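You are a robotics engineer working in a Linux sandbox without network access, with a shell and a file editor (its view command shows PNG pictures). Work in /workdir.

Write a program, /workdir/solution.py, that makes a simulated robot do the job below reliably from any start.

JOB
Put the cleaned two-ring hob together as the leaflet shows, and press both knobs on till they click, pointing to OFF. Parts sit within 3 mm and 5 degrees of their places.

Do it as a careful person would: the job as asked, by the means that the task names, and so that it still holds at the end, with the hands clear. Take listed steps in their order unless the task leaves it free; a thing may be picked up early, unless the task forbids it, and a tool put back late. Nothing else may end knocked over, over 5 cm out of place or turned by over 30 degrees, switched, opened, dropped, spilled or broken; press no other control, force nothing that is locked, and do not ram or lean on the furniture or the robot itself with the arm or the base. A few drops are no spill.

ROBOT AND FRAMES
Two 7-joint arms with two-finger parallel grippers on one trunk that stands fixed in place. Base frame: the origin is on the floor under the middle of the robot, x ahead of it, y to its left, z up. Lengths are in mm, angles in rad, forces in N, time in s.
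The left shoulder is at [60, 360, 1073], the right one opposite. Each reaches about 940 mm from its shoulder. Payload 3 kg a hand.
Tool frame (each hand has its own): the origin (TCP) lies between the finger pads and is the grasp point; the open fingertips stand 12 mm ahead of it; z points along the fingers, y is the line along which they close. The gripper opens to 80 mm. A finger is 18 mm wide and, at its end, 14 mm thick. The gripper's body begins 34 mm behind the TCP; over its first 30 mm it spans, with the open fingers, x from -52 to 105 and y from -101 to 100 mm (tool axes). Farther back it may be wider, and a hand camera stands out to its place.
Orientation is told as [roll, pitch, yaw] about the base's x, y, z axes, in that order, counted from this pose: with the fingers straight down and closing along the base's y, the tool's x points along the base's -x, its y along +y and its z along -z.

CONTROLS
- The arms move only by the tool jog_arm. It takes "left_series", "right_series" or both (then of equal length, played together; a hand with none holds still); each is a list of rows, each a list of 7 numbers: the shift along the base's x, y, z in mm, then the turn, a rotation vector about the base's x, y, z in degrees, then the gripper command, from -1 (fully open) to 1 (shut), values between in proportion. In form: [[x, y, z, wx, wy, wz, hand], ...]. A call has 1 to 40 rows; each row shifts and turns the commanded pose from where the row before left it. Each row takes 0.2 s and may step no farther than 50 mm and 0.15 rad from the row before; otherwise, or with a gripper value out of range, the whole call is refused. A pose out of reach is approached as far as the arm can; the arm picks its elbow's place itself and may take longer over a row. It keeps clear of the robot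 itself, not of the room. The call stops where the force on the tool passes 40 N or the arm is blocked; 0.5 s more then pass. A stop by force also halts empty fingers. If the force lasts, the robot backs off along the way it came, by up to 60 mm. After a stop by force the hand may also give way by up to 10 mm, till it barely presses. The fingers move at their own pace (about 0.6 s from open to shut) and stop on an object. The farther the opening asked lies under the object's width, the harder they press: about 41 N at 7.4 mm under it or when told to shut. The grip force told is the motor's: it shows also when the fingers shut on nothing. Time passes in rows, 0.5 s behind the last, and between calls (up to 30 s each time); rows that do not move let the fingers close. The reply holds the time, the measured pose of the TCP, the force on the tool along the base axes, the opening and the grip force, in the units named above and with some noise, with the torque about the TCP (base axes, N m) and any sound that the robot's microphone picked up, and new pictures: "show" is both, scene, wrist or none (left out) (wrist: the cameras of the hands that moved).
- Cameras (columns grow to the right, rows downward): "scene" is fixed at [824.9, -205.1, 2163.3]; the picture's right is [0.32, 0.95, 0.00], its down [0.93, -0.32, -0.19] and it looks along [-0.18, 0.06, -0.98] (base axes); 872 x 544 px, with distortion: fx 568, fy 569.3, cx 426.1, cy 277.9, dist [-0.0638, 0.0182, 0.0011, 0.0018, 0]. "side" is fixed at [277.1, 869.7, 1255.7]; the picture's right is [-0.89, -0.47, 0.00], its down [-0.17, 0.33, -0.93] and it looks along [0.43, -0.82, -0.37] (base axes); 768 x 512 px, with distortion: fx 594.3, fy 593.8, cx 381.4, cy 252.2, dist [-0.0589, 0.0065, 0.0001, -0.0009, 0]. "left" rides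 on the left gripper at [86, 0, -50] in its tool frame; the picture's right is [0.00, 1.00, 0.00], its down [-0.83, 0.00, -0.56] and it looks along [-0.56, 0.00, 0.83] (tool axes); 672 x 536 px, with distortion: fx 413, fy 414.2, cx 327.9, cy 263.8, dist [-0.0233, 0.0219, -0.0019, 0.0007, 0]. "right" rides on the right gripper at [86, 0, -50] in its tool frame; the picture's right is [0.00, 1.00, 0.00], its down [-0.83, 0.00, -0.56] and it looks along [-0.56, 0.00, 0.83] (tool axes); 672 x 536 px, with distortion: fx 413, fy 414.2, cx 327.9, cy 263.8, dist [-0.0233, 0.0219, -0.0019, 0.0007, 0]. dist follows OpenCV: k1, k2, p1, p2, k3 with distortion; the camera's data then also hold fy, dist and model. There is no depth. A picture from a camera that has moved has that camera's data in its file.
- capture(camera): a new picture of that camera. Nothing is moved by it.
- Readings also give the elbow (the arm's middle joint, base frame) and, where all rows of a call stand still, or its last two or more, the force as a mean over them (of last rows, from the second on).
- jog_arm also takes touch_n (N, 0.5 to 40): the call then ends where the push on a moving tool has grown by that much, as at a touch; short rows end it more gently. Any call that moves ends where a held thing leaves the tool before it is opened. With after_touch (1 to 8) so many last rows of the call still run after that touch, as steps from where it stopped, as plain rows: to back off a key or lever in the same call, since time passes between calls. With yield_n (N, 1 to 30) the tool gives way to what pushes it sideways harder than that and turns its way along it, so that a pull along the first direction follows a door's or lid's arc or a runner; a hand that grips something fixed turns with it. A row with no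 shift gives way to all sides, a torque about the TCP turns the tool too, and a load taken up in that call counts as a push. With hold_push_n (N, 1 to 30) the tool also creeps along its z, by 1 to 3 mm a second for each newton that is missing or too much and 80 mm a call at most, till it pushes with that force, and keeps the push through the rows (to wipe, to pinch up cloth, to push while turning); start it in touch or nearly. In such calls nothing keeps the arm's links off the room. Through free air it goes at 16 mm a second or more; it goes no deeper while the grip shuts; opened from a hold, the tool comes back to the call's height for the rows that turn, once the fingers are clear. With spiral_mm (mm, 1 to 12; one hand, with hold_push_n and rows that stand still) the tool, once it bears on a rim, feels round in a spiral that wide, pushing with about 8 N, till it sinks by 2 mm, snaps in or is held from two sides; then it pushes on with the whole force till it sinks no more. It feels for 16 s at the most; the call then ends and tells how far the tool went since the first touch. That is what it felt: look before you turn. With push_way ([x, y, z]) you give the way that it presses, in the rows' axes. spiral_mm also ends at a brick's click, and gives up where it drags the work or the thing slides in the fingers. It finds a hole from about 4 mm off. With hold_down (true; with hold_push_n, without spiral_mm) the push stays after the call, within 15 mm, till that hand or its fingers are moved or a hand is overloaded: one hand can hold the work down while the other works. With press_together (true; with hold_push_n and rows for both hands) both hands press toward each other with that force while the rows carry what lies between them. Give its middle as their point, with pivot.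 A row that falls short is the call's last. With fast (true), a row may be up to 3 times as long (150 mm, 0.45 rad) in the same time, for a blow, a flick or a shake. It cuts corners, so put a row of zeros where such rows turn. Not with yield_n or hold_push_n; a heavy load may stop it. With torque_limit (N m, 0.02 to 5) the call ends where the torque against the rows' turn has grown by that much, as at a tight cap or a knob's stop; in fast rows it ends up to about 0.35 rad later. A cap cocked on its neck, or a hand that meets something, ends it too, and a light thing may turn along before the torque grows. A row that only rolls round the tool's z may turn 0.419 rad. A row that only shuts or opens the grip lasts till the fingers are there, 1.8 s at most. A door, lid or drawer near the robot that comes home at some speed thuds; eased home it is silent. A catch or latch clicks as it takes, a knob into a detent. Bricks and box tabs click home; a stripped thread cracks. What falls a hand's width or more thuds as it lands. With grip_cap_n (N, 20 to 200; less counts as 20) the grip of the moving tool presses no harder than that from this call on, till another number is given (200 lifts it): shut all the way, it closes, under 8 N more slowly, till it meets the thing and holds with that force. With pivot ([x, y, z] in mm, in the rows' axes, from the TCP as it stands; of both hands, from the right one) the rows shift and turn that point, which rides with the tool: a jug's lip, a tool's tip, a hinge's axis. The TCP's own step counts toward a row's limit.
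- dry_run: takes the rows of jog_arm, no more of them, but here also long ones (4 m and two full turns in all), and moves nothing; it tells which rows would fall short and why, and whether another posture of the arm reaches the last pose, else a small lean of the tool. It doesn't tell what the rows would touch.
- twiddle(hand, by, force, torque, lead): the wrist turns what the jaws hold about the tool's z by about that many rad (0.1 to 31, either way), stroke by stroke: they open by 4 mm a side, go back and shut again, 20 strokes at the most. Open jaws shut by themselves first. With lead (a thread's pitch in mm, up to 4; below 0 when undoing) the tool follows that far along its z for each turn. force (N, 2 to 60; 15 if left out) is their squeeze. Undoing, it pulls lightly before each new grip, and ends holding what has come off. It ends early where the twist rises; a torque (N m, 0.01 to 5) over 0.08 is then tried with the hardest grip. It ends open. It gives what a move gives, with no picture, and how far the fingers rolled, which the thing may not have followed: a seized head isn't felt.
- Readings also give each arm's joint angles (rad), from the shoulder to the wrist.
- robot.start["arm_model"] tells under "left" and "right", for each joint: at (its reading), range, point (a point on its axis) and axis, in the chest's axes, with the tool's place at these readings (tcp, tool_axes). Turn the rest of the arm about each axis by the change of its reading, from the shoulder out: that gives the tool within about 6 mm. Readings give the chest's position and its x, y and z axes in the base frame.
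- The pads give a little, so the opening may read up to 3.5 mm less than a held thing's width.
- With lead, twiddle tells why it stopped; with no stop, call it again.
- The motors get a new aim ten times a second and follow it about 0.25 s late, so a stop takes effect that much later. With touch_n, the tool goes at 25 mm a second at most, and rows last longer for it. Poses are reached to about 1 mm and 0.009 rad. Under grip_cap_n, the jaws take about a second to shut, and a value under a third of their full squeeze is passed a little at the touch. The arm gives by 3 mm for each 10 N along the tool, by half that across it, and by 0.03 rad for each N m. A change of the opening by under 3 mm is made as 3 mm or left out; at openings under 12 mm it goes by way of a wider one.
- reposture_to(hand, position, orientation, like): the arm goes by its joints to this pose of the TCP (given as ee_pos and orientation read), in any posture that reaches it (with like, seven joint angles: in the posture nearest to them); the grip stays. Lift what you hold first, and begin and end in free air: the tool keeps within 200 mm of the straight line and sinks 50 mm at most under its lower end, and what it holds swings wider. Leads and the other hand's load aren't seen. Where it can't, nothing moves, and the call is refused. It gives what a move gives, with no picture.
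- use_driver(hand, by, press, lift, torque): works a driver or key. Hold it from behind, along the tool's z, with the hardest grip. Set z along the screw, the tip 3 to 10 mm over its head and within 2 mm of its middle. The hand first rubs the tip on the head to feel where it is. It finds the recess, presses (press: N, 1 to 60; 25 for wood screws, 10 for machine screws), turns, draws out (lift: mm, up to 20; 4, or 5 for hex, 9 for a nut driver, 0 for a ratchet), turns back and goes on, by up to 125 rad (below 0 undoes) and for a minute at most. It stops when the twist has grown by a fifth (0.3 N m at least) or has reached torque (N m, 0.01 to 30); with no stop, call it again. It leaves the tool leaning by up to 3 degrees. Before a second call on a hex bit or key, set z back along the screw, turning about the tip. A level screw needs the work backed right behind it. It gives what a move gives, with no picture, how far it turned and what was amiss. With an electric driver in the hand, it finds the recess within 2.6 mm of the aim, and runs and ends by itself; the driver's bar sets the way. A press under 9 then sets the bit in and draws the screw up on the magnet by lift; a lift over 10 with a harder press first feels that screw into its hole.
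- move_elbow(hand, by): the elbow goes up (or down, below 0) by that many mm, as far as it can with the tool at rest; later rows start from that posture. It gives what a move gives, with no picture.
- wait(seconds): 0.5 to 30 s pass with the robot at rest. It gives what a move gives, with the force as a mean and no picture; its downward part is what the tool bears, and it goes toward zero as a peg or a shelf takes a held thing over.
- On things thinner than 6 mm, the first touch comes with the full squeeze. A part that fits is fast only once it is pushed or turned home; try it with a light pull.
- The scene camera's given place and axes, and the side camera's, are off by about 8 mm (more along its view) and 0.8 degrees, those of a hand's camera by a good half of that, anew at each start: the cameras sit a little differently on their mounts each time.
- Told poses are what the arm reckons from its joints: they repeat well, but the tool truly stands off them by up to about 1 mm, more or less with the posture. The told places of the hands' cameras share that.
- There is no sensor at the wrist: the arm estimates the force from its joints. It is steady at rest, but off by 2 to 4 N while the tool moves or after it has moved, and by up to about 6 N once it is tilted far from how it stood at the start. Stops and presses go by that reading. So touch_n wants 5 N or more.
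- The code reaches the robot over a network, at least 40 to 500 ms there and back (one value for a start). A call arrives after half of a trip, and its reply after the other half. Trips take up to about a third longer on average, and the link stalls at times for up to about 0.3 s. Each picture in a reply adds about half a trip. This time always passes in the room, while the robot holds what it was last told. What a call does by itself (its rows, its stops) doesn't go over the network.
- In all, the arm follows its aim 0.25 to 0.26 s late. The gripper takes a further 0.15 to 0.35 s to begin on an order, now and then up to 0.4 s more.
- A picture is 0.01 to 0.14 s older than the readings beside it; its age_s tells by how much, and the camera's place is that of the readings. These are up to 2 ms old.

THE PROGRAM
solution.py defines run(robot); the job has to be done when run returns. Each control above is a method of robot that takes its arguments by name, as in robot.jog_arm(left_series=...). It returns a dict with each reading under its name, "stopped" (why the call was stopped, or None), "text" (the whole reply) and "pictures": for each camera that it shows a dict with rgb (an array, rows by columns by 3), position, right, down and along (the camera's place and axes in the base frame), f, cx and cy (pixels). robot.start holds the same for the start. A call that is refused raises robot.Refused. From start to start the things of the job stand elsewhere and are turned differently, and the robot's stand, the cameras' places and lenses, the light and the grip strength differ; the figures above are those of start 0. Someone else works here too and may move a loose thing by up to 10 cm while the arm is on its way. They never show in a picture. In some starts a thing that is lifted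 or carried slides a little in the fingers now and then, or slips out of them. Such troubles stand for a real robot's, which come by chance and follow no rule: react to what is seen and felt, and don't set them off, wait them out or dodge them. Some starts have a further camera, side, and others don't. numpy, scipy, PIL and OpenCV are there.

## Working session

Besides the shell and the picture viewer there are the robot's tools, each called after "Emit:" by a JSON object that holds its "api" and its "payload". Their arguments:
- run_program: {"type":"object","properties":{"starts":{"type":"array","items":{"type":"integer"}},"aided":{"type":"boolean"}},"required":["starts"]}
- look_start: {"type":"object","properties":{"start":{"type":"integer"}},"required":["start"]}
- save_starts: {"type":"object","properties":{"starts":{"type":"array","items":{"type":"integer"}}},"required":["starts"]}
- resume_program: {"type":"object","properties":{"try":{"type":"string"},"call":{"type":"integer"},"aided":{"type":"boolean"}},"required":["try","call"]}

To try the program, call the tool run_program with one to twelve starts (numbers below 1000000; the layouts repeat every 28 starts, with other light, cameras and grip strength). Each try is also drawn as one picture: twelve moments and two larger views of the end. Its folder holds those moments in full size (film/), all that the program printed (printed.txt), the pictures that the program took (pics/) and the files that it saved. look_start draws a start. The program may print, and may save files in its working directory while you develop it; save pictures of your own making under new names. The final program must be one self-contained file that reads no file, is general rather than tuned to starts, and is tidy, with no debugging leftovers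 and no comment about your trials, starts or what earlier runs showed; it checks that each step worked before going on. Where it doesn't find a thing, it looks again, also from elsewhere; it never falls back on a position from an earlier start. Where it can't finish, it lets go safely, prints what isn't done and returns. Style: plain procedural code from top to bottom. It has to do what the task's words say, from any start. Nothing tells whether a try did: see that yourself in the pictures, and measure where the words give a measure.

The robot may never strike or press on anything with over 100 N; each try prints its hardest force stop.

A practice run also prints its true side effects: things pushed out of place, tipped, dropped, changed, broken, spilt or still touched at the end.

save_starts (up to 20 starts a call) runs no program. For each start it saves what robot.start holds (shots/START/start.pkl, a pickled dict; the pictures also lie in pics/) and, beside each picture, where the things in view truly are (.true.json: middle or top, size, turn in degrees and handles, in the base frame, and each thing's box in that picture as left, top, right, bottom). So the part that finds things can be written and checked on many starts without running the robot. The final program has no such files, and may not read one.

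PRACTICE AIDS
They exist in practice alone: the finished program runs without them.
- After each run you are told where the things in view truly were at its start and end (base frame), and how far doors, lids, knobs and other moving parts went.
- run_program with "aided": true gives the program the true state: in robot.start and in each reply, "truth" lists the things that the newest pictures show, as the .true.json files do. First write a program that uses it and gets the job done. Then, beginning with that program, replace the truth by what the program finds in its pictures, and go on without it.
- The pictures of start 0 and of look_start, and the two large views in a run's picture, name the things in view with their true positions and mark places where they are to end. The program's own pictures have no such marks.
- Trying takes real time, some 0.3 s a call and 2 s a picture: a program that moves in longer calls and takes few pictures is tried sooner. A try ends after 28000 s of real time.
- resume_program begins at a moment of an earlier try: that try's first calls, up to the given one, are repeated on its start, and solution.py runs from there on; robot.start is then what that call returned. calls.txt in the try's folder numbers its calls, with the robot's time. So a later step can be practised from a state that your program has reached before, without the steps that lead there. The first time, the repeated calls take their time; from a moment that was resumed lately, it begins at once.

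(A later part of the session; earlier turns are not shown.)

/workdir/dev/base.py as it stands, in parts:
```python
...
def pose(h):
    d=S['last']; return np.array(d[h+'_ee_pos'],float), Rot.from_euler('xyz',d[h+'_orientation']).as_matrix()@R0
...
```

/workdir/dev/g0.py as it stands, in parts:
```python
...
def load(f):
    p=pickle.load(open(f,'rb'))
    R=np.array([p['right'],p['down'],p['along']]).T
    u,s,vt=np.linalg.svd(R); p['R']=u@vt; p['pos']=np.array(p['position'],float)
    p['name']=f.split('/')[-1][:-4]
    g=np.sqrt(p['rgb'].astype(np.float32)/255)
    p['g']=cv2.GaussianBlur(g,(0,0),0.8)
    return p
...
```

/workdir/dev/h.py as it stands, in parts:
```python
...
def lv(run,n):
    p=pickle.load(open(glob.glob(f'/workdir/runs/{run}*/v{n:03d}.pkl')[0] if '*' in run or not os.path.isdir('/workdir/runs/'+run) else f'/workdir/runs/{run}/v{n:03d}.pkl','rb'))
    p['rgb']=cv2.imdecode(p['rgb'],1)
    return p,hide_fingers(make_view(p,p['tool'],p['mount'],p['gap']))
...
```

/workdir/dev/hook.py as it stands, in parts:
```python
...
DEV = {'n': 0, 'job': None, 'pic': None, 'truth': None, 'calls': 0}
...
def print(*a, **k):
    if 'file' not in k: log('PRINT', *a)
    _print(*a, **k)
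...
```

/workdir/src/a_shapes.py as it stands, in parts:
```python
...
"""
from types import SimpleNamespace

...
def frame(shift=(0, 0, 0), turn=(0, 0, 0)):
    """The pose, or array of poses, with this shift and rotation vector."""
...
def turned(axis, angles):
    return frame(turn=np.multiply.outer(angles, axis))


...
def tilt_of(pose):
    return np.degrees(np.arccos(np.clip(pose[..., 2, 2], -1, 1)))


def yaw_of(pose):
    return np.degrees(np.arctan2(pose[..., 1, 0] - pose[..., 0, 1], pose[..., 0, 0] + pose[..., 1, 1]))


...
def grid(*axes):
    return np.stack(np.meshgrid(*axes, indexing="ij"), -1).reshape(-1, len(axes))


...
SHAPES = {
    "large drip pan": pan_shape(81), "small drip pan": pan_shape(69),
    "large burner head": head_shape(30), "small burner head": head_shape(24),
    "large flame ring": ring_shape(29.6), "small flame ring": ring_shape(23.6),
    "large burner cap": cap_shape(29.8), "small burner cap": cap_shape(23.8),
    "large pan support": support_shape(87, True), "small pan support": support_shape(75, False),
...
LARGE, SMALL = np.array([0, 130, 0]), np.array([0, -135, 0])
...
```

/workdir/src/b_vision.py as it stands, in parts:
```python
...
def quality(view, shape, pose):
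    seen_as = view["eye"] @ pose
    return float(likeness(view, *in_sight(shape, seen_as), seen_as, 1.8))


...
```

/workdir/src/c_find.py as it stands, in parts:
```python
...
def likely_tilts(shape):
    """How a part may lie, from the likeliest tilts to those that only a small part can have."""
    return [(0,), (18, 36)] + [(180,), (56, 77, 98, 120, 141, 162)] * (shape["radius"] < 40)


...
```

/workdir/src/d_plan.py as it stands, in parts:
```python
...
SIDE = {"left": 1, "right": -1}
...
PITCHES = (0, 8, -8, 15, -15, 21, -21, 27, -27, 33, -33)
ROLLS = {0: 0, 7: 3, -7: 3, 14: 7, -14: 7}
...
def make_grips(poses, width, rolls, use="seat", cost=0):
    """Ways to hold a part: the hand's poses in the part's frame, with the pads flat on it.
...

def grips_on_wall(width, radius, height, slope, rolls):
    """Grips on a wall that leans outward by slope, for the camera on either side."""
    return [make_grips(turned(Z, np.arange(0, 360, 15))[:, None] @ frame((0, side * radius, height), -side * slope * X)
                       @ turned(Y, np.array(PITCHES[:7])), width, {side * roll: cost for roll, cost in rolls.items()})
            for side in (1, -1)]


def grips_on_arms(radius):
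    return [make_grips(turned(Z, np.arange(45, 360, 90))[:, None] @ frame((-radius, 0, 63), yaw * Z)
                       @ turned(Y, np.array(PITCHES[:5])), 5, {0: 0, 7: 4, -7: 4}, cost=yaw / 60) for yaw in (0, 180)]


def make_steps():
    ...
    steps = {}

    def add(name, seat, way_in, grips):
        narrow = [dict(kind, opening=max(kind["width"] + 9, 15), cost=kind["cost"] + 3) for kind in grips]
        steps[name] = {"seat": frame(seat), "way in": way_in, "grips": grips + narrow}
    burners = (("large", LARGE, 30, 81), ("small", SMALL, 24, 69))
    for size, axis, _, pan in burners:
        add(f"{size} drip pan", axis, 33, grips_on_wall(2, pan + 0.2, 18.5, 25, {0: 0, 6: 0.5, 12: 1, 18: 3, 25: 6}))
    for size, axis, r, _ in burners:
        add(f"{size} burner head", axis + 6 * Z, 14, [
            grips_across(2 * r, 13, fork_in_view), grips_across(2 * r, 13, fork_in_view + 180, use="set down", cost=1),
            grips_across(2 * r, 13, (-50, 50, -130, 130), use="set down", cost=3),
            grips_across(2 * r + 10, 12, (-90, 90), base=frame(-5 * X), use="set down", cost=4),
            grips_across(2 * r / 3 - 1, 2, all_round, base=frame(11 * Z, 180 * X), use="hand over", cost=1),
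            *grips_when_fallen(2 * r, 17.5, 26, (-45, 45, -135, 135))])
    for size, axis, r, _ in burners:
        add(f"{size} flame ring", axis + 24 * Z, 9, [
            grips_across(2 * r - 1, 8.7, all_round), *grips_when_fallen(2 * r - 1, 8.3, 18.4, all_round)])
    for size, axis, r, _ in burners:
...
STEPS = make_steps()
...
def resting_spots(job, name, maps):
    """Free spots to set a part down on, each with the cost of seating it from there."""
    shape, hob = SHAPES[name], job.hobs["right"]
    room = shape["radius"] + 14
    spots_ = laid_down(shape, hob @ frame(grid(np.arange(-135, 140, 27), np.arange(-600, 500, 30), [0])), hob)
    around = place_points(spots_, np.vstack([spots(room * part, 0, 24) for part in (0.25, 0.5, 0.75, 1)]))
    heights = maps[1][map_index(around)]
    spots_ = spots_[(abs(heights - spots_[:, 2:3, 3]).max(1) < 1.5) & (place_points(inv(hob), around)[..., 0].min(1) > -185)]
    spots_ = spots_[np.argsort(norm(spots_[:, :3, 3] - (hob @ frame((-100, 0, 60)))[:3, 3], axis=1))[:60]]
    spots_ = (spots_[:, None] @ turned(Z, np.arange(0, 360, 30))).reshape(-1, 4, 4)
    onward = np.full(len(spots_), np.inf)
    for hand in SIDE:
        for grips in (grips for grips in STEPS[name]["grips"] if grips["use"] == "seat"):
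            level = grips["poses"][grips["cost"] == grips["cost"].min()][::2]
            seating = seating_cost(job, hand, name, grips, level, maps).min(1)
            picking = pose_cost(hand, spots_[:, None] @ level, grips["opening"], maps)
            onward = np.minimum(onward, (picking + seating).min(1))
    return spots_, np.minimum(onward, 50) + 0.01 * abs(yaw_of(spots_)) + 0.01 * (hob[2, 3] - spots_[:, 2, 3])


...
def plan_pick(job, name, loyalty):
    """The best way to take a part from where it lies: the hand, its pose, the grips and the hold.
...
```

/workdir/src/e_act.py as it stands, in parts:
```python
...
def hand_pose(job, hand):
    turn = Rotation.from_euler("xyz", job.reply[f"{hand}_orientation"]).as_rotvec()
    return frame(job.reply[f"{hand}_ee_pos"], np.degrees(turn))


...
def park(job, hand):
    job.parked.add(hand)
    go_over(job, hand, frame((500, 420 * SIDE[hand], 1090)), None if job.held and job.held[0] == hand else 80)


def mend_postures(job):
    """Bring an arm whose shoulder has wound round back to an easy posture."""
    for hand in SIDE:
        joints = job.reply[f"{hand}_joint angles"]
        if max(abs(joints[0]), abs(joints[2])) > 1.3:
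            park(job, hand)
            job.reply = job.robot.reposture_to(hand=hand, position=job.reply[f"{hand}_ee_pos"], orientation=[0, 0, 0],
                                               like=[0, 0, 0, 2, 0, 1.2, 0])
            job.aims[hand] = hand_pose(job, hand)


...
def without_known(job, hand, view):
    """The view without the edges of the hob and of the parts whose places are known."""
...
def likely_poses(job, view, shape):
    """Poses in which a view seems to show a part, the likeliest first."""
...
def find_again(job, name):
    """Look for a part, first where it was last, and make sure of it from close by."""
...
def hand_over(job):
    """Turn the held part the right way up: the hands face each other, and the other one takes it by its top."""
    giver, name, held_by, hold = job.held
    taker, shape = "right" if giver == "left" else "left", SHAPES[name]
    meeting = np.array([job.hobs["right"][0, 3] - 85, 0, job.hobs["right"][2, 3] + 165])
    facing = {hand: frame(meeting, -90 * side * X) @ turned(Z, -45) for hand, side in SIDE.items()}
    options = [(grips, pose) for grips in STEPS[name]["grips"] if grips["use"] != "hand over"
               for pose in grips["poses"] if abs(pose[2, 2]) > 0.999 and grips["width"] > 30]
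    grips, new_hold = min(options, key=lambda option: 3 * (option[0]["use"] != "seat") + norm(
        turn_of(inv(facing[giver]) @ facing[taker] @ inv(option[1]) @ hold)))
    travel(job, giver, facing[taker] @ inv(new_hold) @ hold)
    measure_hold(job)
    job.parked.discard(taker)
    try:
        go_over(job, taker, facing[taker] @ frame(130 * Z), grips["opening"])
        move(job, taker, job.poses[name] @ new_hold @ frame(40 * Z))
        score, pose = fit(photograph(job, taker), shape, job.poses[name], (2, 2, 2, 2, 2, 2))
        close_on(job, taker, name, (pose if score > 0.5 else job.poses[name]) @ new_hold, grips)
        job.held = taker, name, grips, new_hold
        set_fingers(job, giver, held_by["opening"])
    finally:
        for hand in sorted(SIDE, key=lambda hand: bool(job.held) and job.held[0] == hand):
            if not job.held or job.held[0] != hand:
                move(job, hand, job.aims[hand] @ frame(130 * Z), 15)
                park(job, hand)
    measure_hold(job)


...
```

```bash
cd /workdir; grep -h "SHORT\|reposture" runs/01[5-9]*/log.txt | cut -c1-300 | tail -50
```

```text
      SHORT #84 right goal (577.9,-646.5,887.0 y-43.1 t0.5) now (577.3,-647.3,887.2 y-43.2 t0.7) q [-0.239, 0.393, -0.271, 2.07, 0.155, 0.688, 0.145] elbow [244.0, -428.0, 1335.0] reach 503 ["right joints allow a turn about the tool's z of: [2.443, -4.538]", 'stopped in row 5 (right hand): the held 
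      SHORT #191 left goal (609.1,276.0,926.3 y42.6 t0.2) now (609.2,275.9,923.0 y42.9 t0.1) q [0.583, 0.248, -0.435, 2.189, 0.157, 0.731, 0.791] elbow [204.0, 306.0, 1361.0] reach 472 ["left joints allow a turn about the tool's z of: [4.538, -1.745]", 'stopped in row 5 (left hand): the held thing l
      SHORT #203 left goal (605.3,273.0,926.6 y43.1 t0.3) now (605.5,273.2,926.9 y43.0 t0.2) q [0.586, 0.232, -0.435, 2.199, 0.15, 0.738, 0.801] elbow [199.9, 308.0, 1363.0] reach 468 ["left joints allow a turn about the tool's z of: [4.538, -1.745]", 'stopped in row 6 (left hand): the held thing le
      SHORT #288 right goal (599.4,-40.3,950.9 y0.1 t1.6) now (600.4,-39.9,939.3 y0.1 t1.5) q [0.403, 0.379, 0.14, 1.92, -0.065, 0.82, 0.574] elbow [233.1, -273.8, 1336.1] reach 540 ["right joints allow a turn about the tool's z of: [1.571, -4.712]"]
      SHORT #305 right goal (600.2,-119.5,953.1 y-0.0 t0.7) now (599.8,-118.9,941.6 y-0.0 t0.7) q [0.318, 0.283, 0.108, 2.051, -0.051, 0.801, 0.456] elbow [216.0, -299.0, 1353.1] reach 509 ["right joints allow a turn about the tool's z of: [1.745, -4.712]"]
      SHORT #232 right goal (723.5,11.4,1000.1 y-1.2 t28.5) now (723.6,11.6,1004.5 y-1.4 t28.3) q [0.785, 0.557, -0.291, 1.623, -0.216, 0.576, 0.749] elbow [242.0, -211.0, 1300.0] reach 601 ["right joints allow a turn about the tool's z of: [1.92, -4.712]"]
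      SHORT #250 left goal (600.5,-39.9,950.8 y179.6 t1.9) now (600.5,-40.8,939.1 y179.6 t1.8) q [0.286, 0.538, 0.408, 1.716, -0.278, 0.915, -2.34] elbow [268.0, 264.2, 1306.1] reach 584 ["left joints allow a turn about the tool's z of: [1.571, -4.712]"]
      SHORT #270 right goal (601.2,-120.4,951.7 y-179.8 t2.1) now (601.4,-119.5,939.5 y-179.8 t1.5) q [0.454, 0.283, -0.033, 2.061, -0.009, 0.777, -2.717] elbow [210.9, -289.1, 1354.0] reach 504 ["right joints allow a turn about the tool's z of: [5.411, -1.047]"]
      SHORT #268 left goal (600.3,-90.1,951.2 y-0.4 t0.7) now (601.1,-90.8,938.0 y-0.4 t0.8) q [1.136, 0.684, -0.557, 1.534, 0.393, 1.026, 0.471] elbow [206.0, 148.2, 1273.1] reach 619 ["left joints allow a turn about the tool's z of: [4.538, -1.745]"]
      SHORT #287 right goal (601.8,-169.5,950.6 y-0.4 t0.3) now (602.3,-169.0,940.1 y-0.4 t0.4) q [0.286, 0.246, 0.052, 2.107, -0.012, 0.792, 0.353] elbow [209.0, -311.0, 1358.9] reach 495 ["right joints allow a turn about the tool's z of: [1.745, -4.538]"]
      SHORT #224 right goal (788.6,-660.8,880.7 y60.0 t0.2) now (788.8,-660.6,880.3 y60.1 t0.4) q [-0.351, 1.044, -0.073, 0.929, 0.061, 1.169, -1.461] elbow [353.0, -474.1, 1160.9] reach 700 ["right joints allow a turn about the tool's z of: [3.665, -2.269]", 'stopped in row 5 (right hand): the held
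      SHORT #263 left goal (600.6,-39.8,951.8 y-0.3 t0.5) now (601.0,-39.9,937.9 y-0.3 t0.3) q [0.679, 0.513, -0.051, 1.696, 0.035, 0.93, 0.611] elbow [239.1, 221.1, 1308.0] reach 589 ["left joints allow a turn about the tool's z of: [4.712, -1.571]"]
      SHORT #295 right goal (600.9,-119.5,950.8 y0.0 t0.6) now (601.3,-119.0,938.8 y0.0 t0.7) q [0.126, 0.311, 0.307, 2.032, -0.129, 0.827, 0.506] elbow [227.0, -314.0, 1350.0] reach 513 ["right joints allow a turn about the tool's z of: [1.571, -4.712]"]
      SHORT #186 right goal (729.7,-214.7,970.5 y0.0 t0.3) now (721.1,-518.6,930.6 y-45.6 t5.5) q [-0.131, 0.564, -0.148, 1.635, 0.208, 0.981, 0.421] elbow [294.1, -403.0, 1297.0] reach 676 ["right joints allow a turn about the tool's z of: [1.745, -4.538]", 'stopped in row 10 (right hand): the held
      #276 reposture_to {'hand': 'left', 'position': [499.7, 419.6, 1089.7], 'orientation': [0, 0, 0], 'like': [0, 0, 0, 2, 0, 1.2, 0]} None
      SHORT #290 left goal (601.8,-40.4,951.2 y0.1 t0.5) now (601.4,-40.4,937.5 y0.1 t0.5) q [0.38, 0.538, 0.295, 1.686, -0.173, 0.948, 0.74] elbow [263.9, 252.0, 1304.1] reach 592 ["left joints allow a turn about the tool's z of: [4.712, -1.396]"]
      SHORT #309 right goal (601.1,-119.1,952.2 y-179.7 t1.4) now (601.6,-119.0,940.7 y-179.7 t1.8) q [-0.124, 0.332, 0.567, 2.054, -0.274, 0.798, -2.538] elbow [233.0, -337.1, 1349.0] reach 508 ["right joints allow a turn about the tool's z of: [4.887, -1.571]"]
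      SHORT #278 right goal (600.8,-40.2,955.1 y0.2 t1.0) now (601.3,-41.2,942.8 y0.2 t1.0) q [0.164, 0.405, 0.401, 1.902, -0.218, 0.859, 0.674] elbow [245.9, -297.0, 1334.1] reach 545 ["right joints allow a turn about the tool's z of: [1.571, -4.712]"]
      SHORT #295 right goal (600.8,-120.2,951.4 y0.0 t0.4) now (601.2,-119.3,939.7 y0.0 t0.6) q [0.054, 0.316, 0.38, 2.032, -0.159, 0.833, 0.527] elbow [228.8, -319.9, 1350.1] reach 512 ["right joints allow a turn about the tool's z of: [1.571, -4.712]"]
      SHORT #102 left goal (675.0,-79.8,937.3 y40.5 t0.9) now (595.7,513.7,938.1 y-154.3 t0.6) q [-0.014, 0.208, -0.269, 2.183, 0.087, 0.75, -3.033] elbow [203.0, 384.1, 1365.9] reach 671 ["left joints allow a turn about the tool's z of: [0.698, -5.76]", 'stopped in row 4 (left hand): the held thing
      SHORT #275 right goal (669.7,65.1,1004.3 y74.7 t0.4) now (753.8,-504.7,931.3 y74.6 t5.7) q [-0.25, 0.585, 0.052, 1.625, -0.042, 0.833, -1.484] elbow [297.0, -416.0, 1291.0] reach 711 ["right joints allow a turn about the tool's z of: [4.014, -2.618]", 'stopped in row 10 (right hand): the held 
      SHORT #328 right goal (600.4,-39.9,953.8 y0.4 t0.6) now (601.5,-40.9,941.2 y0.3 t0.6) q [0.387, 0.386, 0.159, 1.901, -0.087, 0.853, 0.585] elbow [235.1, -275.1, 1334.8] reach 545 ["right joints allow a turn about the tool's z of: [1.571, -4.712]"]
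      SHORT #339 right goal (600.3,-119.2,948.7 y0.2 t0.6) now (651.6,-380.9,938.4 y67.8 t0.3) q [-0.159, 0.295, 0.127, 2.044, -0.044, 0.806, -1.19] elbow [230.3, -377.1, 1351.9] reach 602 ["right joints allow a turn about the tool's z of: [3.84, -2.967]", 'heard: thud', 'stopped in row 14 (right ha
      SHORT #360 right goal (601.1,-120.0,954.1 y0.0 t0.2) now (601.7,-119.0,943.2 y0.0 t0.6) q [0.281, 0.293, 0.145, 2.03, -0.065, 0.831, 0.464] elbow [220.1, -301.9, 1352.0] reach 512 ["right joints allow a turn about the tool's z of: [1.745, -4.712]"]
      SHORT #53 left goal (618.6,-330.4,926.9 y-90.1 t0.1) now (638.4,-262.4,932.6 y-81.0 t18.4) q [0.869, 1.265, -0.339, 0.483, 0.586, 1.218, -0.768] elbow [290.1, 129.2, 1094.1] reach 803 ['left hand out of reach, approached as far as the arm can: row 17 (row 17: the arm is stretched; short by 15.
      SHORT #54 left goal (618.6,-330.4,926.9 y-90.1 t0.1) now (637.5,-262.9,932.5 y-81.1 t18.1) q [0.864, 1.278, -0.326, 0.457, 0.565, 1.229, -0.754] elbow [291.1, 130.0, 1088.9] reach 803 ['left hand out of reach, approached as far as the arm can: row 1 (row 1: the arm is stretched; short by 23.0 
      SHORT #61 left goal (603.3,-825.5,833.6 y107.2 t179.4) now (605.9,-92.7,939.9 y169.7 t56.4) q [0.291, 1.236, 0.496, 0.644, 0.375, 1.836, -2.721] elbow [357.1, 229.9, 1108.0] reach 1296 ["left joints allow a turn about the tool's z of: [1.047, -4.887]", 'stops so far: 1, the hardest at 40 N', '
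      #215 reposture_to {'hand': 'left', 'position': [499.2, 419.5, 1089.2], 'orientation': [0, 0, 0], 'like': [0, 0, 0, 2, 0, 1.2, 0]} None
      SHORT #244 left goal (594.4,80.7,910.7 y-0.0 t1.0) now (594.0,80.8,911.2 y0.1 t1.5) q [0.367, 0.36, 0.122, 2.033, -0.086, 0.731, 0.545] elbow [232.1, 283.0, 1340.1] reach 513 ["left joints allow a turn about the tool's z of: [4.712, -2.269]", 'stops so far: 1, the hardest at 40 N', 'stopped in
      SHORT #406 right goal (601.0,-89.9,950.9 y-0.2 t0.5) now (601.2,-90.8,940.1 y-0.3 t0.5) q [-0.213, 0.421, 0.719, 1.979, -0.351, 0.873, 0.696] elbow [253.0, -346.1, 1336.0] reach 525 ["right joints allow a turn about the tool's z of: [1.571, -4.712]", 'stops so far: 1, the hardest at 40 N']
      SHORT #423 right goal (603.8,-169.3,952.2 y0.1 t2.4) now (603.1,-168.3,942.6 y0.1 t2.4) q [-0.368, 0.347, 0.74, 2.061, -0.304, 0.885, 0.545] elbow [234.0, -367.0, 1348.9] reach 505 ["right joints allow a turn about the tool's z of: [1.571, -4.712]", 'stops so far: 1, the hardest at 40 N']
      SHORT #121 left goal (593.6,100.0,928.7 y-74.9 t31.0) now (729.6,401.0,1150.1 y-6.5 t34.6) q [-0.028, 0.084, -0.054, 1.958, 0.396, 0.564, -0.475] elbow [168.0, 368.1, 1381.2] reach 1225 ["left joints allow a turn about the tool's z of: [3.142, -2.443]"]
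      SHORT #151 right goal (620.9,99.7,923.6 y-165.0 t1.0) now (626.0,85.5,934.3 y160.4 t12.7) q [2.854, -1.452, -1.581, 1.499, -1.36, 1.367, -1.6] elbow [383.9, -369.9, 1109.8] reach 645 ["right joints allow a turn about the tool's z of: [3.665, -1.92]"]
      SHORT #152 right goal (620.9,99.7,923.6 y-165.0 t1.0) now (625.9,85.8,934.1 y161.5 t12.4) q [2.855, -1.449, -1.583, 1.499, -1.363, 1.368, -1.616] elbow [383.9, -369.9, 1109.8] reach 643 ['right hand out of reach, approached as far as the arm can: row 1 (row 1: joint 1 at its end (1 is at the s
      SHORT #154 right goal (620.9,99.7,923.6 y-165.0 t1.0) now (625.8,86.0,945.5 y161.5 t12.4) q [2.857, -1.415, -1.59, 1.494, -1.328, 1.365, -1.62] elbow [383.0, -369.2, 1119.9] reach 644 ['right hand out of reach, approached as far as the arm can: row 3 (row 3: joint 1 at its end (1 is at the sho
      SHORT #155 right goal (620.9,99.7,923.6 y-165.0 t1.0) now (625.8,86.0,945.4 y161.5 t12.4) q [2.857, -1.417, -1.59, 1.496, -1.328, 1.365, -1.62] elbow [383.0, -369.2, 1119.9] reach 643 ['right hand out of reach, approached as far as the arm can: row 1 (row 1: joint 1 at its end (1 is at the sho
      #277 reposture_to {'hand': 'left', 'position': [499.7, 419.7, 1089.9], 'orientation': [0, 0, 0], 'like': [0, 0, 0, 2, 0, 1.2, 0]} None
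      SHORT #467 right goal (599.8,-39.4,950.7 y0.0 t1.4) now (600.2,-39.5,938.3 y0.0 t0.8) q [0.606, 0.384, -0.073, 1.906, 0.028, 0.84, 0.518] elbow [224.0, -254.0, 1335.0] reach 542 ["right joints allow a turn about the tool's z of: [2.094, -4.712]"]
      SHORT #517 right goal (600.1,-119.3,950.2 y0.1 t0.7) now (600.4,-119.2,938.2 y0.1 t1.0) q [0.536, 0.288, -0.119, 2.058, 0.033, 0.785, 0.398] elbow [209.1, -281.9, 1352.9] reach 508 ["right joints allow a turn about the tool's z of: [1.745, -4.189]"]
      SHORT #452 left goal (601.1,-40.2,951.3 y-179.9 t0.7) now (601.2,-40.8,937.0 y-179.9 t0.7) q [0.14, 0.604, 0.593, 1.677, -0.407, 0.986, -2.258] elbow [287.0, 281.8, 1294.1] reach 591 ["left joints allow a turn about the tool's z of: [1.571, -4.712]"]
      SHORT #471 right goal (600.7,-119.9,954.3 y-0.5 t0.3) now (600.3,-119.1,944.0 y-0.5 t0.2) q [2.482, -0.667, -1.944, 1.993, -0.744, 1.019, 0.909] elbow [280.0, -434.1, 1302.9] reach 512 ["right joints allow a turn about the tool's z of: [1.396, -4.712]"]
      #474 reposture_to {'hand': 'right', 'position': [500.3, -419.7, 1089.9], 'orientation': [0, 0, 0], 'like': [0, 0, 0, 2, 0, 1.2, 0]} None
      SHORT #366 left goal (599.7,-40.2,951.8 y179.8 t0.6) now (599.8,-40.2,938.7 y179.8 t0.6) q [0.564, 0.51, 0.086, 1.703, -0.061, 0.927, -2.468] elbow [246.9, 232.9, 1309.1] reach 589 ["left joints allow a turn about the tool's z of: [1.571, -5.061]"]
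      SHORT #385 right goal (600.9,-120.2,950.3 y-179.6 t0.4) now (601.5,-119.1,939.9 y-179.6 t0.3) q [0.271, 0.291, 0.152, 2.046, -0.058, 0.803, -2.691] elbow [219.0, -303.1, 1352.1] reach 509 ["right joints allow a turn about the tool's z of: [5.411, -1.047]"]
      #203 reposture_to {'hand': 'left', 'position': [500.7, 420.0, 1089.5], 'orientation': [0, 0, 0], 'like': [0, 0, 0, 2, 0, 1.2, 0]} None
      #457 reposture_to {'hand': 'right', 'position': [499.9, -419.5, 1088.8], 'orientation': [0, 0, 0], 'like': [0, 0, 0, 2, 0, 1.2, 0]} None
      SHORT #476 right goal (600.4,-120.2,950.2 y-0.1 t0.2) now (601.1,-119.6,938.0 y-0.1 t0.6) q [0.241, 0.3, 0.187, 2.037, -0.084, 0.819, 0.48] elbow [221.9, -304.1, 1350.8] reach 509 ["right joints allow a turn about the tool's z of: [1.745, -4.712]"]
```

```bash
cd /workdir; cp solution.py /tmp/sol019.py; cat > solution.py <<'E'
import numpy as np
def run(robot):
    r=robot.start
    for h in ('left','right'): print(h, r[h+'_joint angles'], r[h+'_ee_pos'], r[h+'_orientation'], r[h+'_elbow'])
    print(r['arm_model'] if 'arm_model' in r else '')
    for h,s in (('left',1),('right',-1)):
        j=r[h+'_joint angles']
        if max(abs(j[0]),abs(j[2]))>1.3:
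            for pos in (r[h+'_ee_pos'],[560,420*s,1130],[600,360*s,1150],[450,420*s,1150]):
                for like in ([0,0,0,2,0,1.2,0],[0,.3,0,2,0,1,0]):
                    try:
                        d=robot.reposture_to(hand=h,position=pos,orientation=[0,0,0],like=like)
                        print('ok',pos,like,d[h+'_joint angles'],d['text']); return
                    except robot.Refused as e: print('refused',pos,like,e)
E
```

```text
(no output)
```

Emit:
{"api": "resume_program", "payload": {"try": "019_start46", "call": 268, "aided": true}}

```text
start 46: the program ran to its end; ended at 660 s after 4 calls; force stops 0; side effects: twin small ring is still touched; picture: runs/020_start46/film.png
truly, at the start (base frame, mm): large drip pan middle [851.0, 305.0, 832.0], turned -90.0 degrees; large burner head middle [589.0, -790.0, 833.0], turned 100.0 degrees; large flame ring middle [694.0, 499.0, 832.0], turned -54.0 degrees; large burner cap middle [838.0, 519.0, 830.0], turned 87.0 degrees; large pan support middle [654.0, 300.0, 861.0], turned -90.0 degrees; small drip pan middle [831.0, -455.0, 832.0], turned -90.0 degrees; small burner head middle [569.0, 477.0, 836.0], turned -172.0 degrees; small flame ring middle [703.0, -685.0, 832.0], turned 144.0 degrees; small burner cap middle [694.0, -772.0, 827.0], turned 5.0 degrees; small pan support middle [644.0, -450.0, 856.0], turned -90.0 degrees; wok ring middle [831.0, -615.0, 835.0], turned 88.0 degrees; two-ring hob knob middle [823.0, 446.0, 837.0], turned -123.0 degrees; two-ring hob knob middle [670.0, -613.0, 837.0], turned 78.0 degrees; two-ring hob middle [701.0, -90.0, 875.0], turned -90.0 degrees; leaflet middle [898.0, -80.0, 1090.0], turned -90.0 degrees; drying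 mat middle [750.0, 370.0, 821.0], turned -90.0 degrees
truly, at the end (base frame, mm): large drip pan middle [729.0, 51.0, 907.0], turned 44.0 degrees; large burner head middle [725.0, 50.0, 917.0], turned -89.0 degrees; large flame ring middle [730.0, 50.0, 931.0], turned -54.0 degrees; large burner cap middle [838.0, 519.0, 830.0], turned 87.0 degrees; large pan support middle [653.0, 300.0, 861.0], turned -90.0 degrees; small drip pan middle [729.0, -215.0, 907.0], turned -46.0 degrees; small burner head middle [724.0, -215.0, 917.0], turned -90.0 degrees; small flame ring middle [559.0, 420.0, 1118.0], turned 128.0 degrees; small burner cap middle [694.0, -772.0, 827.0], turned 5.0 degrees; small pan support middle [648.0, -470.0, 856.0], turned -90.0 degrees; wok ring middle [832.0, -614.0, 835.0], turned 88.0 degrees; two-ring hob knob middle [823.0, 446.0, 837.0], turned -123.0 degrees; two-ring hob knob middle [671.0, -612.0, 837.0], turned 78.0 degrees; drying mat middle [750.0, 370.0, 821.0], turned -90.0 degrees; drying mat middle [751.0, -534.0, 821.0], turned -90.0 degrees
truly, parts that move: top left dish cupboard drawer slides from 0 (shut) to 308 (open) mm: 0 at the start, 0 to 0 on the way, 0 at the end; top right dish cupboard drawer slides from 0 (shut) to 308 (open) mm: 0 at the start, 0 to 0 on the way, 0 at the end; right dish cupboard door turns from 0 (shut) to 108 (open) degrees: 0 at the start, 0 to 0 on the way, 0 at the end; left dish cupboard door turns from 0 (shut) to 108 (open) degrees: 0 at the start, 0 to 0 on the way, 0 at the end
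6234, 2.86234], [0.10472, 3.03687], [-2.86234, 2.86234], [-0.57596, 3.12414], [-3.64774, 2.07694]], 'point': [[60.0, 360.0, 0.0], [60.0, 360.0, 0.0], [-36.9, 370.4, 300.6], [38.9, 349.8, 325.8], [419.2, 253.7, 306.2], [419.2, 253.7, 306.2], [504.7, 233.0, 199.2]], 'axis': [[0.0, 0.0, -1.0], [0.1067, 0.9943, 0.0], [0.3067, -0.0329, -0.9512], [0.2471, 0.9679, 0.0462], [-0.9389, 0.2274, 0.2582], [0.2355, 0.9719, 0.0004], [-0.0001, -0.0004, 1.0]], 'slides': [False, False, False, False, False, False, False], 'tcp': [504.8, 233.0, 99.2], 'tool_axes': [[-1.0, 0.0004, -0.0001], [0.0004, 1.0, 0.0004], [0.0001, 0.0004, -1.0]]}, 'right': {'at': [0.22061, -0.38135, 0.11205, 2.27207, 0.04381, 1.24913, 0.31015], 'range': [[-2.86234, 2.86234], [-1.72788, 1.72788], [-2.86234, 2.86234], [0.10472, 3.03687], [-2.86234, 2.86234], [-0.57596, 3.12414], [-3.64774, 2.07694]], 'point': [[60.0, -360.0, 0.0], [60.0, -360.0, 0.0], [-54.8, -385.7, 293.3], [17.5, -360.1, 323.8], [388.0, -237.2, 280.5], [388.0, -237.2, 280.5], [471.8, -210.3, 173.5]], 'axis': [[0.0, 0.0, 1.0], [-0.2188, 0.9758, 0.0], [-0.3632, -0.0815, 0.9282], [-0.3188, 0.9469, -0.0416], [0.9032, 0.2902, -0.3163], [-0.3059, 0.9521, -0.0001], [-0.0001, -0.0001, -1.0]], 'slides': [False, False, False, False, False, False, False], 'tcp': [471.8, -210.3, 73.5], 'tool_axes': [[-1.0, -0.0008, 0.0001], [-0.0008, 1.0, -0.0001], [-0.0001, -0.0001, -1.0]]}}
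refused [499.3, 420.3, 1090.2] [0, 0, 0, 2, 0, 1.2, 0] it found no way there; nothing moved
refused [499.3, 420.3, 1090.2] [0, 0.3, 0, 2, 0, 1, 0] it found no way there; nothing moved
refused [560, 420, 1130] [0, 0, 0, 2, 0, 1.2, 0] it found no way there; nothing moved
ok [560, 420, 1130] [0, 0.3, 0, 2, 0, 1, 0] [-0.105, -0.175, -0.014, 2.115, -0.003, 1.196, -0.117] time: 660.2
left_ee_pos: [559.7, 420.0, 1129.9]
left_orientation: [0.002, -0.005, 0.0]
left_wrist_force: [-0.5, -1.0, -2.0]
left_ft_torque: [0.24, -0.1, -0.27]
left_finger_gap: 47.4
left_grasp_force: 37.3
left_joint angles: [-0.105, -0.175, -0.014, 2.115, -0.003, 1.196, -0.117]
left_elbow: [85.9, 364.0, 1398.9]
right_ee_pos: [499.8, -420.2, 1090.1]
right_orientation: [0.0, 0.002, 0.0]
right_wrist_force: [1.4, 0.0, -0.2]
right_ft_torque: [-0.01, -0.14, 0.11]
right_finger_gap: 80.0
right_grasp_force: 0.0
right_joint angles: [0.166, -0.34, -0.279, 2.37, -0.103, 1.103, -0.052]
right_elbow: [33.0, -388.2, 1396.9]
chest position: [0.2, -0.1, 1072.9]
chest axes: [[1.0, 0.0, -0.0001], [0.0, 1.0, 0.0], [0.0001, 0.0, 1.0]]
```

```bash
cd /workdir; head -c 900 runs/020_start46/printed.txt; cat runs/020_start46/calls.txt | tail -5
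```

```text
left [2.236, 0.438, -2.442, 2.363, 0.305, 1.138, -0.384] [499.3, 420.3, 1090.2] [0.002, -0.002, 0.0] [54.1, 267.0, 1386.0]
right [0.166, -0.34, -0.279, 2.37, -0.103, 1.103, -0.052] [499.8, -420.2, 1090.1] [0.0, 0.002, 0.0] [33.0, -388.2, 1396.9]
{'left': {'at': [0.10699, -0.31364, 0.15027, 2.14257, 0.04747, 1.30952, 0.23736], 'range': [[-2.86234, 2.86234], [-1.72788, 1.72788], [-2.86234, 2.86234], [0.10472, 3.03687], [-2.86234, 2.86234], [-0.57596, 3.12414], [-3.64774, 2.07694]], 'point': [[60.0, 360.0, 0.0], [60.0, 360.0, 0.0], [-36.9, 370.4, 300.6], [38.9, 349.8, 325.8], [419.2, 253.7, 306.2], [419.2, 253.7, 306.2], [504.7, 233.0, 199.2]], 'axis': [[0.0, 0.0, -1.0], [0.1067, 0.9943, 0.0], [0.3067, -0.0329, -0.9512], [0.2471, 0.9679, 0.0462], [-0.9389, 0.2274, 0.2582], [0.2355, 0.9719, 0.0004], [-0.0001, -0.0004, 1.0]], 'slides': [False, False, False, False, False, False, False], 'tcp':265 642.5 s jog_arm
266 643.0 s capture
267 652.5 s jog_arm
268 653.7 s jog_arm
269 660.2 s reposture_to
```

```bash
cd /workdir; python - <<'E'
import re
def sub(f,a,b):
    s=open(f).read(); assert s.count(a)==1,(f,a,s.count(a)); open(f,'w').write(s.replace(a,b))
sub('src/a_shapes.py','from types import SimpleNamespace','from contextlib import suppress\nfrom types import SimpleNamespace')
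sub('src/e_act.py','''    for hand in SIDE:
        joints = job.reply[f"{hand}_joint angles"]
        if max(abs(joints[0]), abs(joints[2])) > 1.3:
            park(job, hand)
            job.reply = job.robot.reposture_to(hand=hand, position=job.reply[f"{hand}_ee_pos"], orientation=[0, 0, 0],
                                               like=[0, 0, 0, 2, 0, 1.2, 0])
            job.aims[hand] = hand_pose(job, hand)
''','''    for hand, side in SIDE.items():
        for x, shoulder in grid((560, 620, 500), (0.3, 0, -0.3)).tolist():
            joints = job.reply[f"{hand}_joint angles"]
            if max(abs(joints[0]), abs(joints[2])) < 1.3:
                break
            if hand not in job.parked:
                park(job, hand)
            with suppress(job.robot.Refused):
                job.reply = job.robot.reposture_to(hand=hand, position=[x, 420 * side, 1130], orientation=[0, 0, 0],
                                                   like=[0, shoulder, 0, 2, 0, 1.2, 0])
                job.aims[hand] = hand_pose(job, hand)
''')
sub('src/c_find.py','''    """How a part may lie, from the likeliest tilts to those that only a small part can have."""
    return [(0,), (18, 36)] + [(180,), (56, 77, 98, 120, 141, 162)] * (shape["radius"] < 40)''',
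'''    """How a part may lie, the likeliest tilts first; only a small part stays on its side."""
    return [(0,), (18, 36), (180,), (56, 77, 98, 120, 141, 162) if shape["radius"] < 40 else (54, 144, 162)]''')
sub('src/d_plan.py','''def grips_on_wall(width, radius, height, slope, rolls):
    """Grips on a wall that leans outward by slope, for the camera on either side."""
    return [make_grips(turned(Z, np.arange(0, 360, 15))[:, None] @ frame((0, side * radius, height), -side * slope * X)
                       @ turned(Y, np.array(PITCHES[:7])), width, {side * roll: cost for roll, cost in rolls.items()})
            for side in (1, -1)]
''','''def grips_on_wall(width, radius, height, slope=0, rolls=ROLLS, use="seat"):
    """Grips on a wall that leans outward by slope, for the camera on either side."""
    all_round, leaning = turned(Z, np.arange(0, 360, 15))[:, None], turned(Y, np.array(PITCHES[:7]))
    return [make_grips(all_round @ frame((0, side * radius, height), -side * slope * X) @ leaning, width,
                       {side * roll: cost for roll, cost in rolls.items()}, use) for side in (1, -1)]
''')
sub('src/d_plan.py','''    for size, axis, r, _ in burners:
        add(f"{size} pan support", axis, 20, grips_on_arms(r + 17))
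    add("wok ring", LARGE + 66 * Z, 11, grips_on_wall(3, 61.8, 19, 0, ROLLS))''','''    for size, axis, r, pan in burners:
        add(f"{size} pan support", axis, 20, grips_on_arms(r + 17) + grips_on_wall(3, pan + 4.6, 4, 180, use="hand over"))
    add("wok ring", LARGE + 66 * Z, 11, grips_on_wall(3, 61.8, 19))''')
sub('src/d_plan.py','''    return spots_, np.minimum(onward, 50) + 0.01 * abs(yaw_of(spots_)) + 0.01 * (hob[2, 3] - spots_[:, 2, 3])
''','''    cost = np.minimum(onward, 50) + 0.01 * abs(yaw_of(spots_)) + 0.01 * (hob[2, 3] - spots_[:, 2, 3])
    due = next(other for other in STEPS if other not in job.seated)
    if due != name and due in job.poses:
        cost += 0.1 * (room + 120 - norm((spots_ - job.poses[due])[:, :2, 3], axis=1)).clip(0)
    return spots_, cost
''')
sub('src/e_act.py','''    meeting = np.array([job.hobs["right"][0, 3] - 85, 0, job.hobs["right"][2, 3] + 165])''',
'''    meeting = np.array([job.hobs["right"][0, 3] - 85, 0, job.hobs["right"][2, 3] + 125 + 1.6 * shape["radius"]])''')
sub('src/e_act.py','''               for pose in grips["poses"] if abs(pose[2, 2]) > 0.999 and grips["width"] > 30]''',
'''               for pose in grips["poses"] if pose[2, 2] > 0.999 and (grips["width"] > 30 or shape["radius"] > 40)]''')
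E
cat dev/mkd.sh; ls dev; cat dev/resume*.py 2>/dev/null | head -40; cat /tmp/t4.py
```

```text
#!/bin/sh
cd /workdir; cat src/[a-e]_*.py dev/hook.py "$@" > solution.py
base.py
e1.py
e2.py
e3.py
e4.py
e5.py
e6.py
e7.py
fit_geo_hob.py
fit_geo_parts.py
fit_hob.py
g0.py
g1.py
geo.py
geo2.py
gv.pkl
h.py
hook.py
inj.py
inject.py
mk.sh
mkd.sh
mont.py
mv.py
rep.py
t_cap.py
t_hold.py
t_moved.py
t_plan.py
t_rep.py
t_route.py
t_search.py
t_slide.py
t_turn.py
t_why.py
truth.py
x1.py
x2.py
x3.py
x_common.py
exec(open('/workdir/dev/h.py').read())
def jobof(p): return SimpleNamespace(hobs=p['hobs'],poses=dict(p['poses']),seated=p['seated'],held=None,picked_at=None,failed_picks=[],aims={h:p['tool'] for h in SIDE})
name='large pan support'
for n,g in ((74,frame((709.4,238.7,847.7),(0,0,0))),):
    p,v=lv('018_start12',n-1); job=jobof(p); t0=time.time()
    for P in likely_poses(job,without_known(job,p['hand'],v),SHAPES[name]):
        print('cand',P[:3,3],tilt_of(P),time.time()-t0)
        p2,v2=lv('018_start12',n); s,Q=fit_lying(without_known(job,p2['hand'],v2),SHAPES[name],P); print(s,(Q@SHAPES[name]['middle'])[:3,3],tilt_of(Q),is_resting(job,SHAPES[name],Q,6),time.time()-t0)
for run,n,name in (('018_start15',43,'small burner head'),('018_start20',37,'small burner head'),('018_start18',40,'large burner head'),('018_start23',44,'small burner head'),('018_start16',110,'left knob')):
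    p,v=lv(run,n); job=jobof(p); t0=time.time(); T=tpose(p,name); print(run,'true',None if T is None else T[:3,3])
    for P in likely_poses(job,without_known(job,p['hand'],v),SHAPES[name]):
        print('   cand',P[:3,3],'%.0f q%.2f %.0fs'%(tilt_of(P),quality(v,SHAPES[name],P),time.time()-t0))
for run,n,name in (('018_start18',41,'large burner head'),('018_start23',45,'small burner head')):
    p,v=lv(run,n); job=jobof(p); T=tpose(p,name); s,P=max((search(v,SHAPES[name],tipped(SHAPES[name],(T@SHAPES[name]['middle'])[None,:3,3],(t,)),4,4)[0] for t in (36,56,162)),key=lambda m:m[0]); job.poses[name]=P
    t0=time.time(); pl=plan_pick(job,name,0); print(run,s,tilt_of(P),pl and (pl[0],tilt_of(pl[1]),pl[2]['width'],pl[2]['opening'],pl[2]['use']),in_the_way(job,name),time.time()-t0)
    o=in_the_way(job,name)
    if o:
        pl=plan_pick(job,o,0); job.held=(pl[0],o,pl[2],pl[3]); job.picked_at=pl[1]; print(plan_put(job,False)[0][:3,3],job.poses[o][:3,3])
```

```bash
cd /workdir; cat dev/x3.py | head -50; cat dev/inj.py
```

```text
def mk(robot):
    job = SimpleNamespace(robot=robot, reply=robot.start, gaps={hand: 80 for hand in SIDE}, parked=set(), hobs={},
                          poses={}, seated=[], held=None, picked_at=None, failed_picks=[], sounds=[])
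    job.aims = {hand: hand_pose(job, hand) for hand in SIDE}
    job.mounts = {hand: told_mount(job, hand) for hand in SIDE}
    return job
def flip(job, name, spot):
    log('== flip', name, 'call', DEV['calls'])
    pick_up(job, name)
    uses = [g['use'] for g in STEPS[name]['grips']]
    for g in STEPS[name]['grips']: g['use'] = 'seat' if g['use'] == 'hand over' else 'hand over'
    old = tilt_of
    globals()['FLIPPING'] = True
    try: hand_over(job)
    finally:
        globals()['FLIPPING'] = False
        for g, u in zip(STEPS[name]['grips'], uses): g['use'] = u
    hand = job.held[0]
    put_down(job, False)
    for yaw, d in ((0, 140), (60, 140), (-60, 200), (0, 300)):
        look_at(job, hand, job.poses[name][:3, 3], d, yaw)
        fit_lying(photograph(job, hand), SHAPES[name], job.poses[name])
def run(robot):
    robot = Proxy(robot); job = mk(robot)
    locate_hob(job)
    for hand in ("right", "left"): calibrate_hand(job, hand)
    survey(job)
    if job.hobs['right'][1, 3] > -100: FLIPS[:] = [('large burner head', 0), ('small burner head', 0), ('left knob', 0), ('large flame ring', 0)]
    for name, spot in FLIPS:
        try: flip(job, name, spot)
        except Trouble as t:
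            print('flip', name, t); back_off(job)
            if job.held: put_down(job, False)
    for name in STEPS:
        if name in dict(FLIPS): find_again(job, name)
        install(job, name)
    for hand in set(SIDE) - job.parked: park(job, hand)
FLIPS = [('small burner cap', 0), ('large burner cap', 0), ('small flame ring', 0)]
import sys,glob,re
for r in sys.argv[1:]:
  for f in sorted(glob.glob(f'/workdir/runs/{r}*/log.txt')):
    L=open(f).read().splitlines(); print('#####',f.split('/')[-2])
    for i,l in enumerate(L):
        if 'has slipped' in l and l.startswith('PRINT'):
            inj=[x for x in L[max(0,i-4):i] if 'INJECT' in x]
            out=[]
            for x in L[i+1:]:
                if x.startswith('==') or 'has slipped' in x: out.append('=='+('SLIP' if 'slipped' in x else '')); break
                m=re.match(r'\s+(look|hold) v(\d+) q([\d.]+).*?\((.*?)\).*ERR \[(.*?)\] dyaw (\S+) ttilt (\d+)',x)
                if m and m[1]=='look':
                    e=max(abs(float(a)) for a in m[5].split()); out.append('v%s:%s%s'%(m[2],m[3],'' if e<4 else '(!%d)'%e)+('t%s'%m[7] if int(m[7])>3 else ''))
                elif re.match(r'\s+look',x): out.append('v%s:%s(?)'%re.match(r'\s+look v(\d+) q([\d.]+)',x).groups())
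                elif x.startswith('  found'): out.append('FOUND'+x[7:].split(' pics')[0])
                elif x.startswith('PRINT'): out.append('['+x.split(': ')[-1][:22]+']')
                elif 'HAND OVER' in x: out.append('HANDOVER')
                elif 'seat True' in x: out.append('SEATED')
            print(l[6:l.index(':')],inj[0][inj[0].index('['):] if inj else 'REAL',' '.join(out)[:330])
    print([l for l in L if l.startswith('VERDICT')])
```

```bash
cd /workdir; cat > dev/mkr.py <<'E'
import sys,pickle,glob,numpy as np
run,n=sys.argv[1],int(sys.argv[2])
p=pickle.load(open(f'/workdir/runs/{run}/v{n:03d}.pkl','rb')); j=pickle.load(open(sorted(glob.glob(f'/workdir/runs/{run}/job*.pkl'))[0],'rb'))
L=lambda d:'{'+','.join('%r:np.array(%r)'%(k,v.tolist()) for k,v in d.items())+'}'
open('/workdir/dev/resume_gen.py','w').write(f'''
def _setup(job):
    job.hobs={L(p['hobs'])}; job.mounts={L(j['mounts'])}; job.poses={L(p['poses'])}; job.seated={p['seated']!r}
    job.gaps={{h:job.reply[h+'_finger_gap'] for h in SIDE}}
    job.parked={{h for h in SIDE if abs(job.aims[h][1,3]-420*SIDE[h])<15 and job.aims[h][2,3]>1070}}
    DEV['job']=job
    find_again(job, next(n for n in STEPS if n not in job.seated))
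locate_hob=_setup
calibrate_hand=lambda job,hand:None
survey=lambda job:None
_install=install
def install(job,name):
    if name not in job.seated: _install(job,name)
''')
print('call',p['call'])
E
python dev/mkr.py 019_start40 91; sh dev/mkd.sh dev/resume_gen.py; export OMP_NUM_THREADS=1; cat > /tmp/t5.py <<'E'
exec(open('/workdir/dev/h.py').read())
def jobof(p): return SimpleNamespace(hobs=p['hobs'],poses=dict(p['poses']),seated=p['seated'],held=None,picked_at=None,failed_picks=[],aims={h:p['tool'] for h in SIDE})
name='small pan support'
for n in (92,93,94,95,96):
    p,v=lv('019_start40',n); job=jobof(p); t0=time.time()
    for P in likely_poses(job,without_known(job,p['hand'],v),SHAPES[name]):
        print(n,'cand',(P@SHAPES[name]['middle'])[:3,3],tilt_of(P),quality(v,SHAPES[name],P),time.time()-t0)
        job.poses[name]=P; pl=plan_pick(job,name,0); print(pl and (pl[0],pl[1][:3,3],tilt_of(pl[1]),pl[2]['use'])); break
    print(n,time.time()-t0)
E
python /tmp/t5.py
```

```text
call 359
92 cand [ 691.49 -519.57  856.14] 179.6267789743703 0.7662904394992954 35.61958384513855
('right', array([ 699.03, -592.62,  885.53]), np.float64(0.3732210256297116), 'hand over')
92 35.79394721984863
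93 cand [ 691.62 -519.52  856.08] 179.67514947413218 0.6357179209664088 144.77008819580078
('right', array([ 699.  , -592.64,  885.35]), np.float64(0.32485052586781515), 'hand over')
93 144.9417450428009
94 cand [ 690.81 -519.54  856.14] 179.71714797592864 0.778452900087941 37.036614656448364
('right', array([ 698.47, -592.62,  885.45]), np.float64(0.2828520240713698), 'hand over')
94 37.221790075302124
95 cand [ 692.81 -520.21  855.43] 179.26926843392235 0.5556996272940774 87.2284779548645
('right', array([ 700.26, -593.06,  885.36]), np.float64(0.7307315660776462), 'hand over')
95 87.39051556587219
96 cand [ 691.11 -519.64  856.39] 179.78326903486132 0.8081520715673858 26.300268173217773
('right', array([ 698.64, -592.96,  885.12]), np.float64(0.2167309651387038), 'hand over')
96 26.462007999420166
```

Emit:
{"api": "resume_program", "payload": {"try": "019_start40", "call": 363, "aided": true}}

```text
start 40: the program ran to its end; ended at 1180 s after 124 calls; force stops 0; side effects: none; picture: runs/021_start40/film.png
truly, at the start (base frame, mm): large drip pan middle [851.0, 305.0, 832.0], turned -90.0 degrees; large burner head middle [654.0, -660.0, 836.0], turned -110.0 degrees; large flame ring middle [695.0, 508.0, 832.0], turned -156.0 degrees; large burner cap middle [846.0, 500.0, 830.0], turned 89.0 degrees; large pan support middle [654.0, 300.0, 861.0], turned -90.0 degrees; small drip pan middle [831.0, -455.0, 832.0], turned -90.0 degrees; small burner head middle [597.0, 447.0, 836.0], turned -50.0 degrees; small flame ring middle [729.0, -573.0, 832.0], turned -60.0 degrees; small burner cap middle [660.0, -778.0, 827.0], turned 58.0 degrees; small pan support middle [644.0, -450.0, 856.0], turned -90.0 degrees; wok ring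 middle [869.0, -620.0, 835.0], turned -83.0 degrees; two-ring hob knob middle [917.0, 428.0, 837.0], turned -74.0 degrees; two-ring hob knob middle [737.0, -771.0, 834.0], turned -96.0 degrees; two-ring hob middle [701.0, -90.0, 875.0], turned -90.0 degrees; leaflet middle [898.0, -80.0, 1090.0], turned -90.0 degrees
truly, at the end (base frame, mm): large drip pan middle [729.0, 50.0, 907.0], turned -159.0 degrees; large burner head middle [725.0, 50.0, 917.0], turned -90.0 degrees; large flame ring middle [729.0, 49.0, 931.0], turned -156.0 degrees; large burner cap middle [730.0, 49.0, 942.0], turned -167.0 degrees; large pan support middle [729.0, 50.0, 936.0], turned 0.0 degrees; small drip pan middle [729.0, -214.0, 907.0], turned -46.0 degrees; small burner head middle [724.0, -215.0, 917.0], turned -91.0 degrees; small flame ring middle [730.0, -215.0, 931.0], turned -40.0 degrees; small burner cap middle [730.0, -215.0, 942.0], turned 58.0 degrees; small pan support middle [728.0, -214.0, 931.0], turned 0.0 degrees; wok ring middle [729.0, 51.0, 976.0], turned -84.0 degrees; two-ring hob knob middle [601.0, -40.0, 915.0], turned -90.0 degrees; two-ring hob knob middle [601.0, -120.0, 915.0], turned -90.0 degrees; drying mat middle [750.0, 370.0, 821.0], turned -90.0 degrees; drying mat middle [750.0, -534.0, 821.0], turned -90.0 degrees
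truly, parts that move: top left dish cupboard drawer slides from 0 (shut) to 308 (open) mm: 0 at the start, 0 to 0 on the way, 0 at the end; top right dish cupboard drawer slides from 0 (shut) to 308 (open) mm: 0 at the start, 0 to 0 on the way, 0 at the end; left dish cupboard door turns from 0 (shut) to 108 (open) degrees: 0 at the start, 0 to 0 on the way, 0 at the end; right dish cupboard door turns from 0 (shut) to 108 (open) degrees: 0 at the start, 0 to 0 on the way, 0 at the end
The hob is put together.
```

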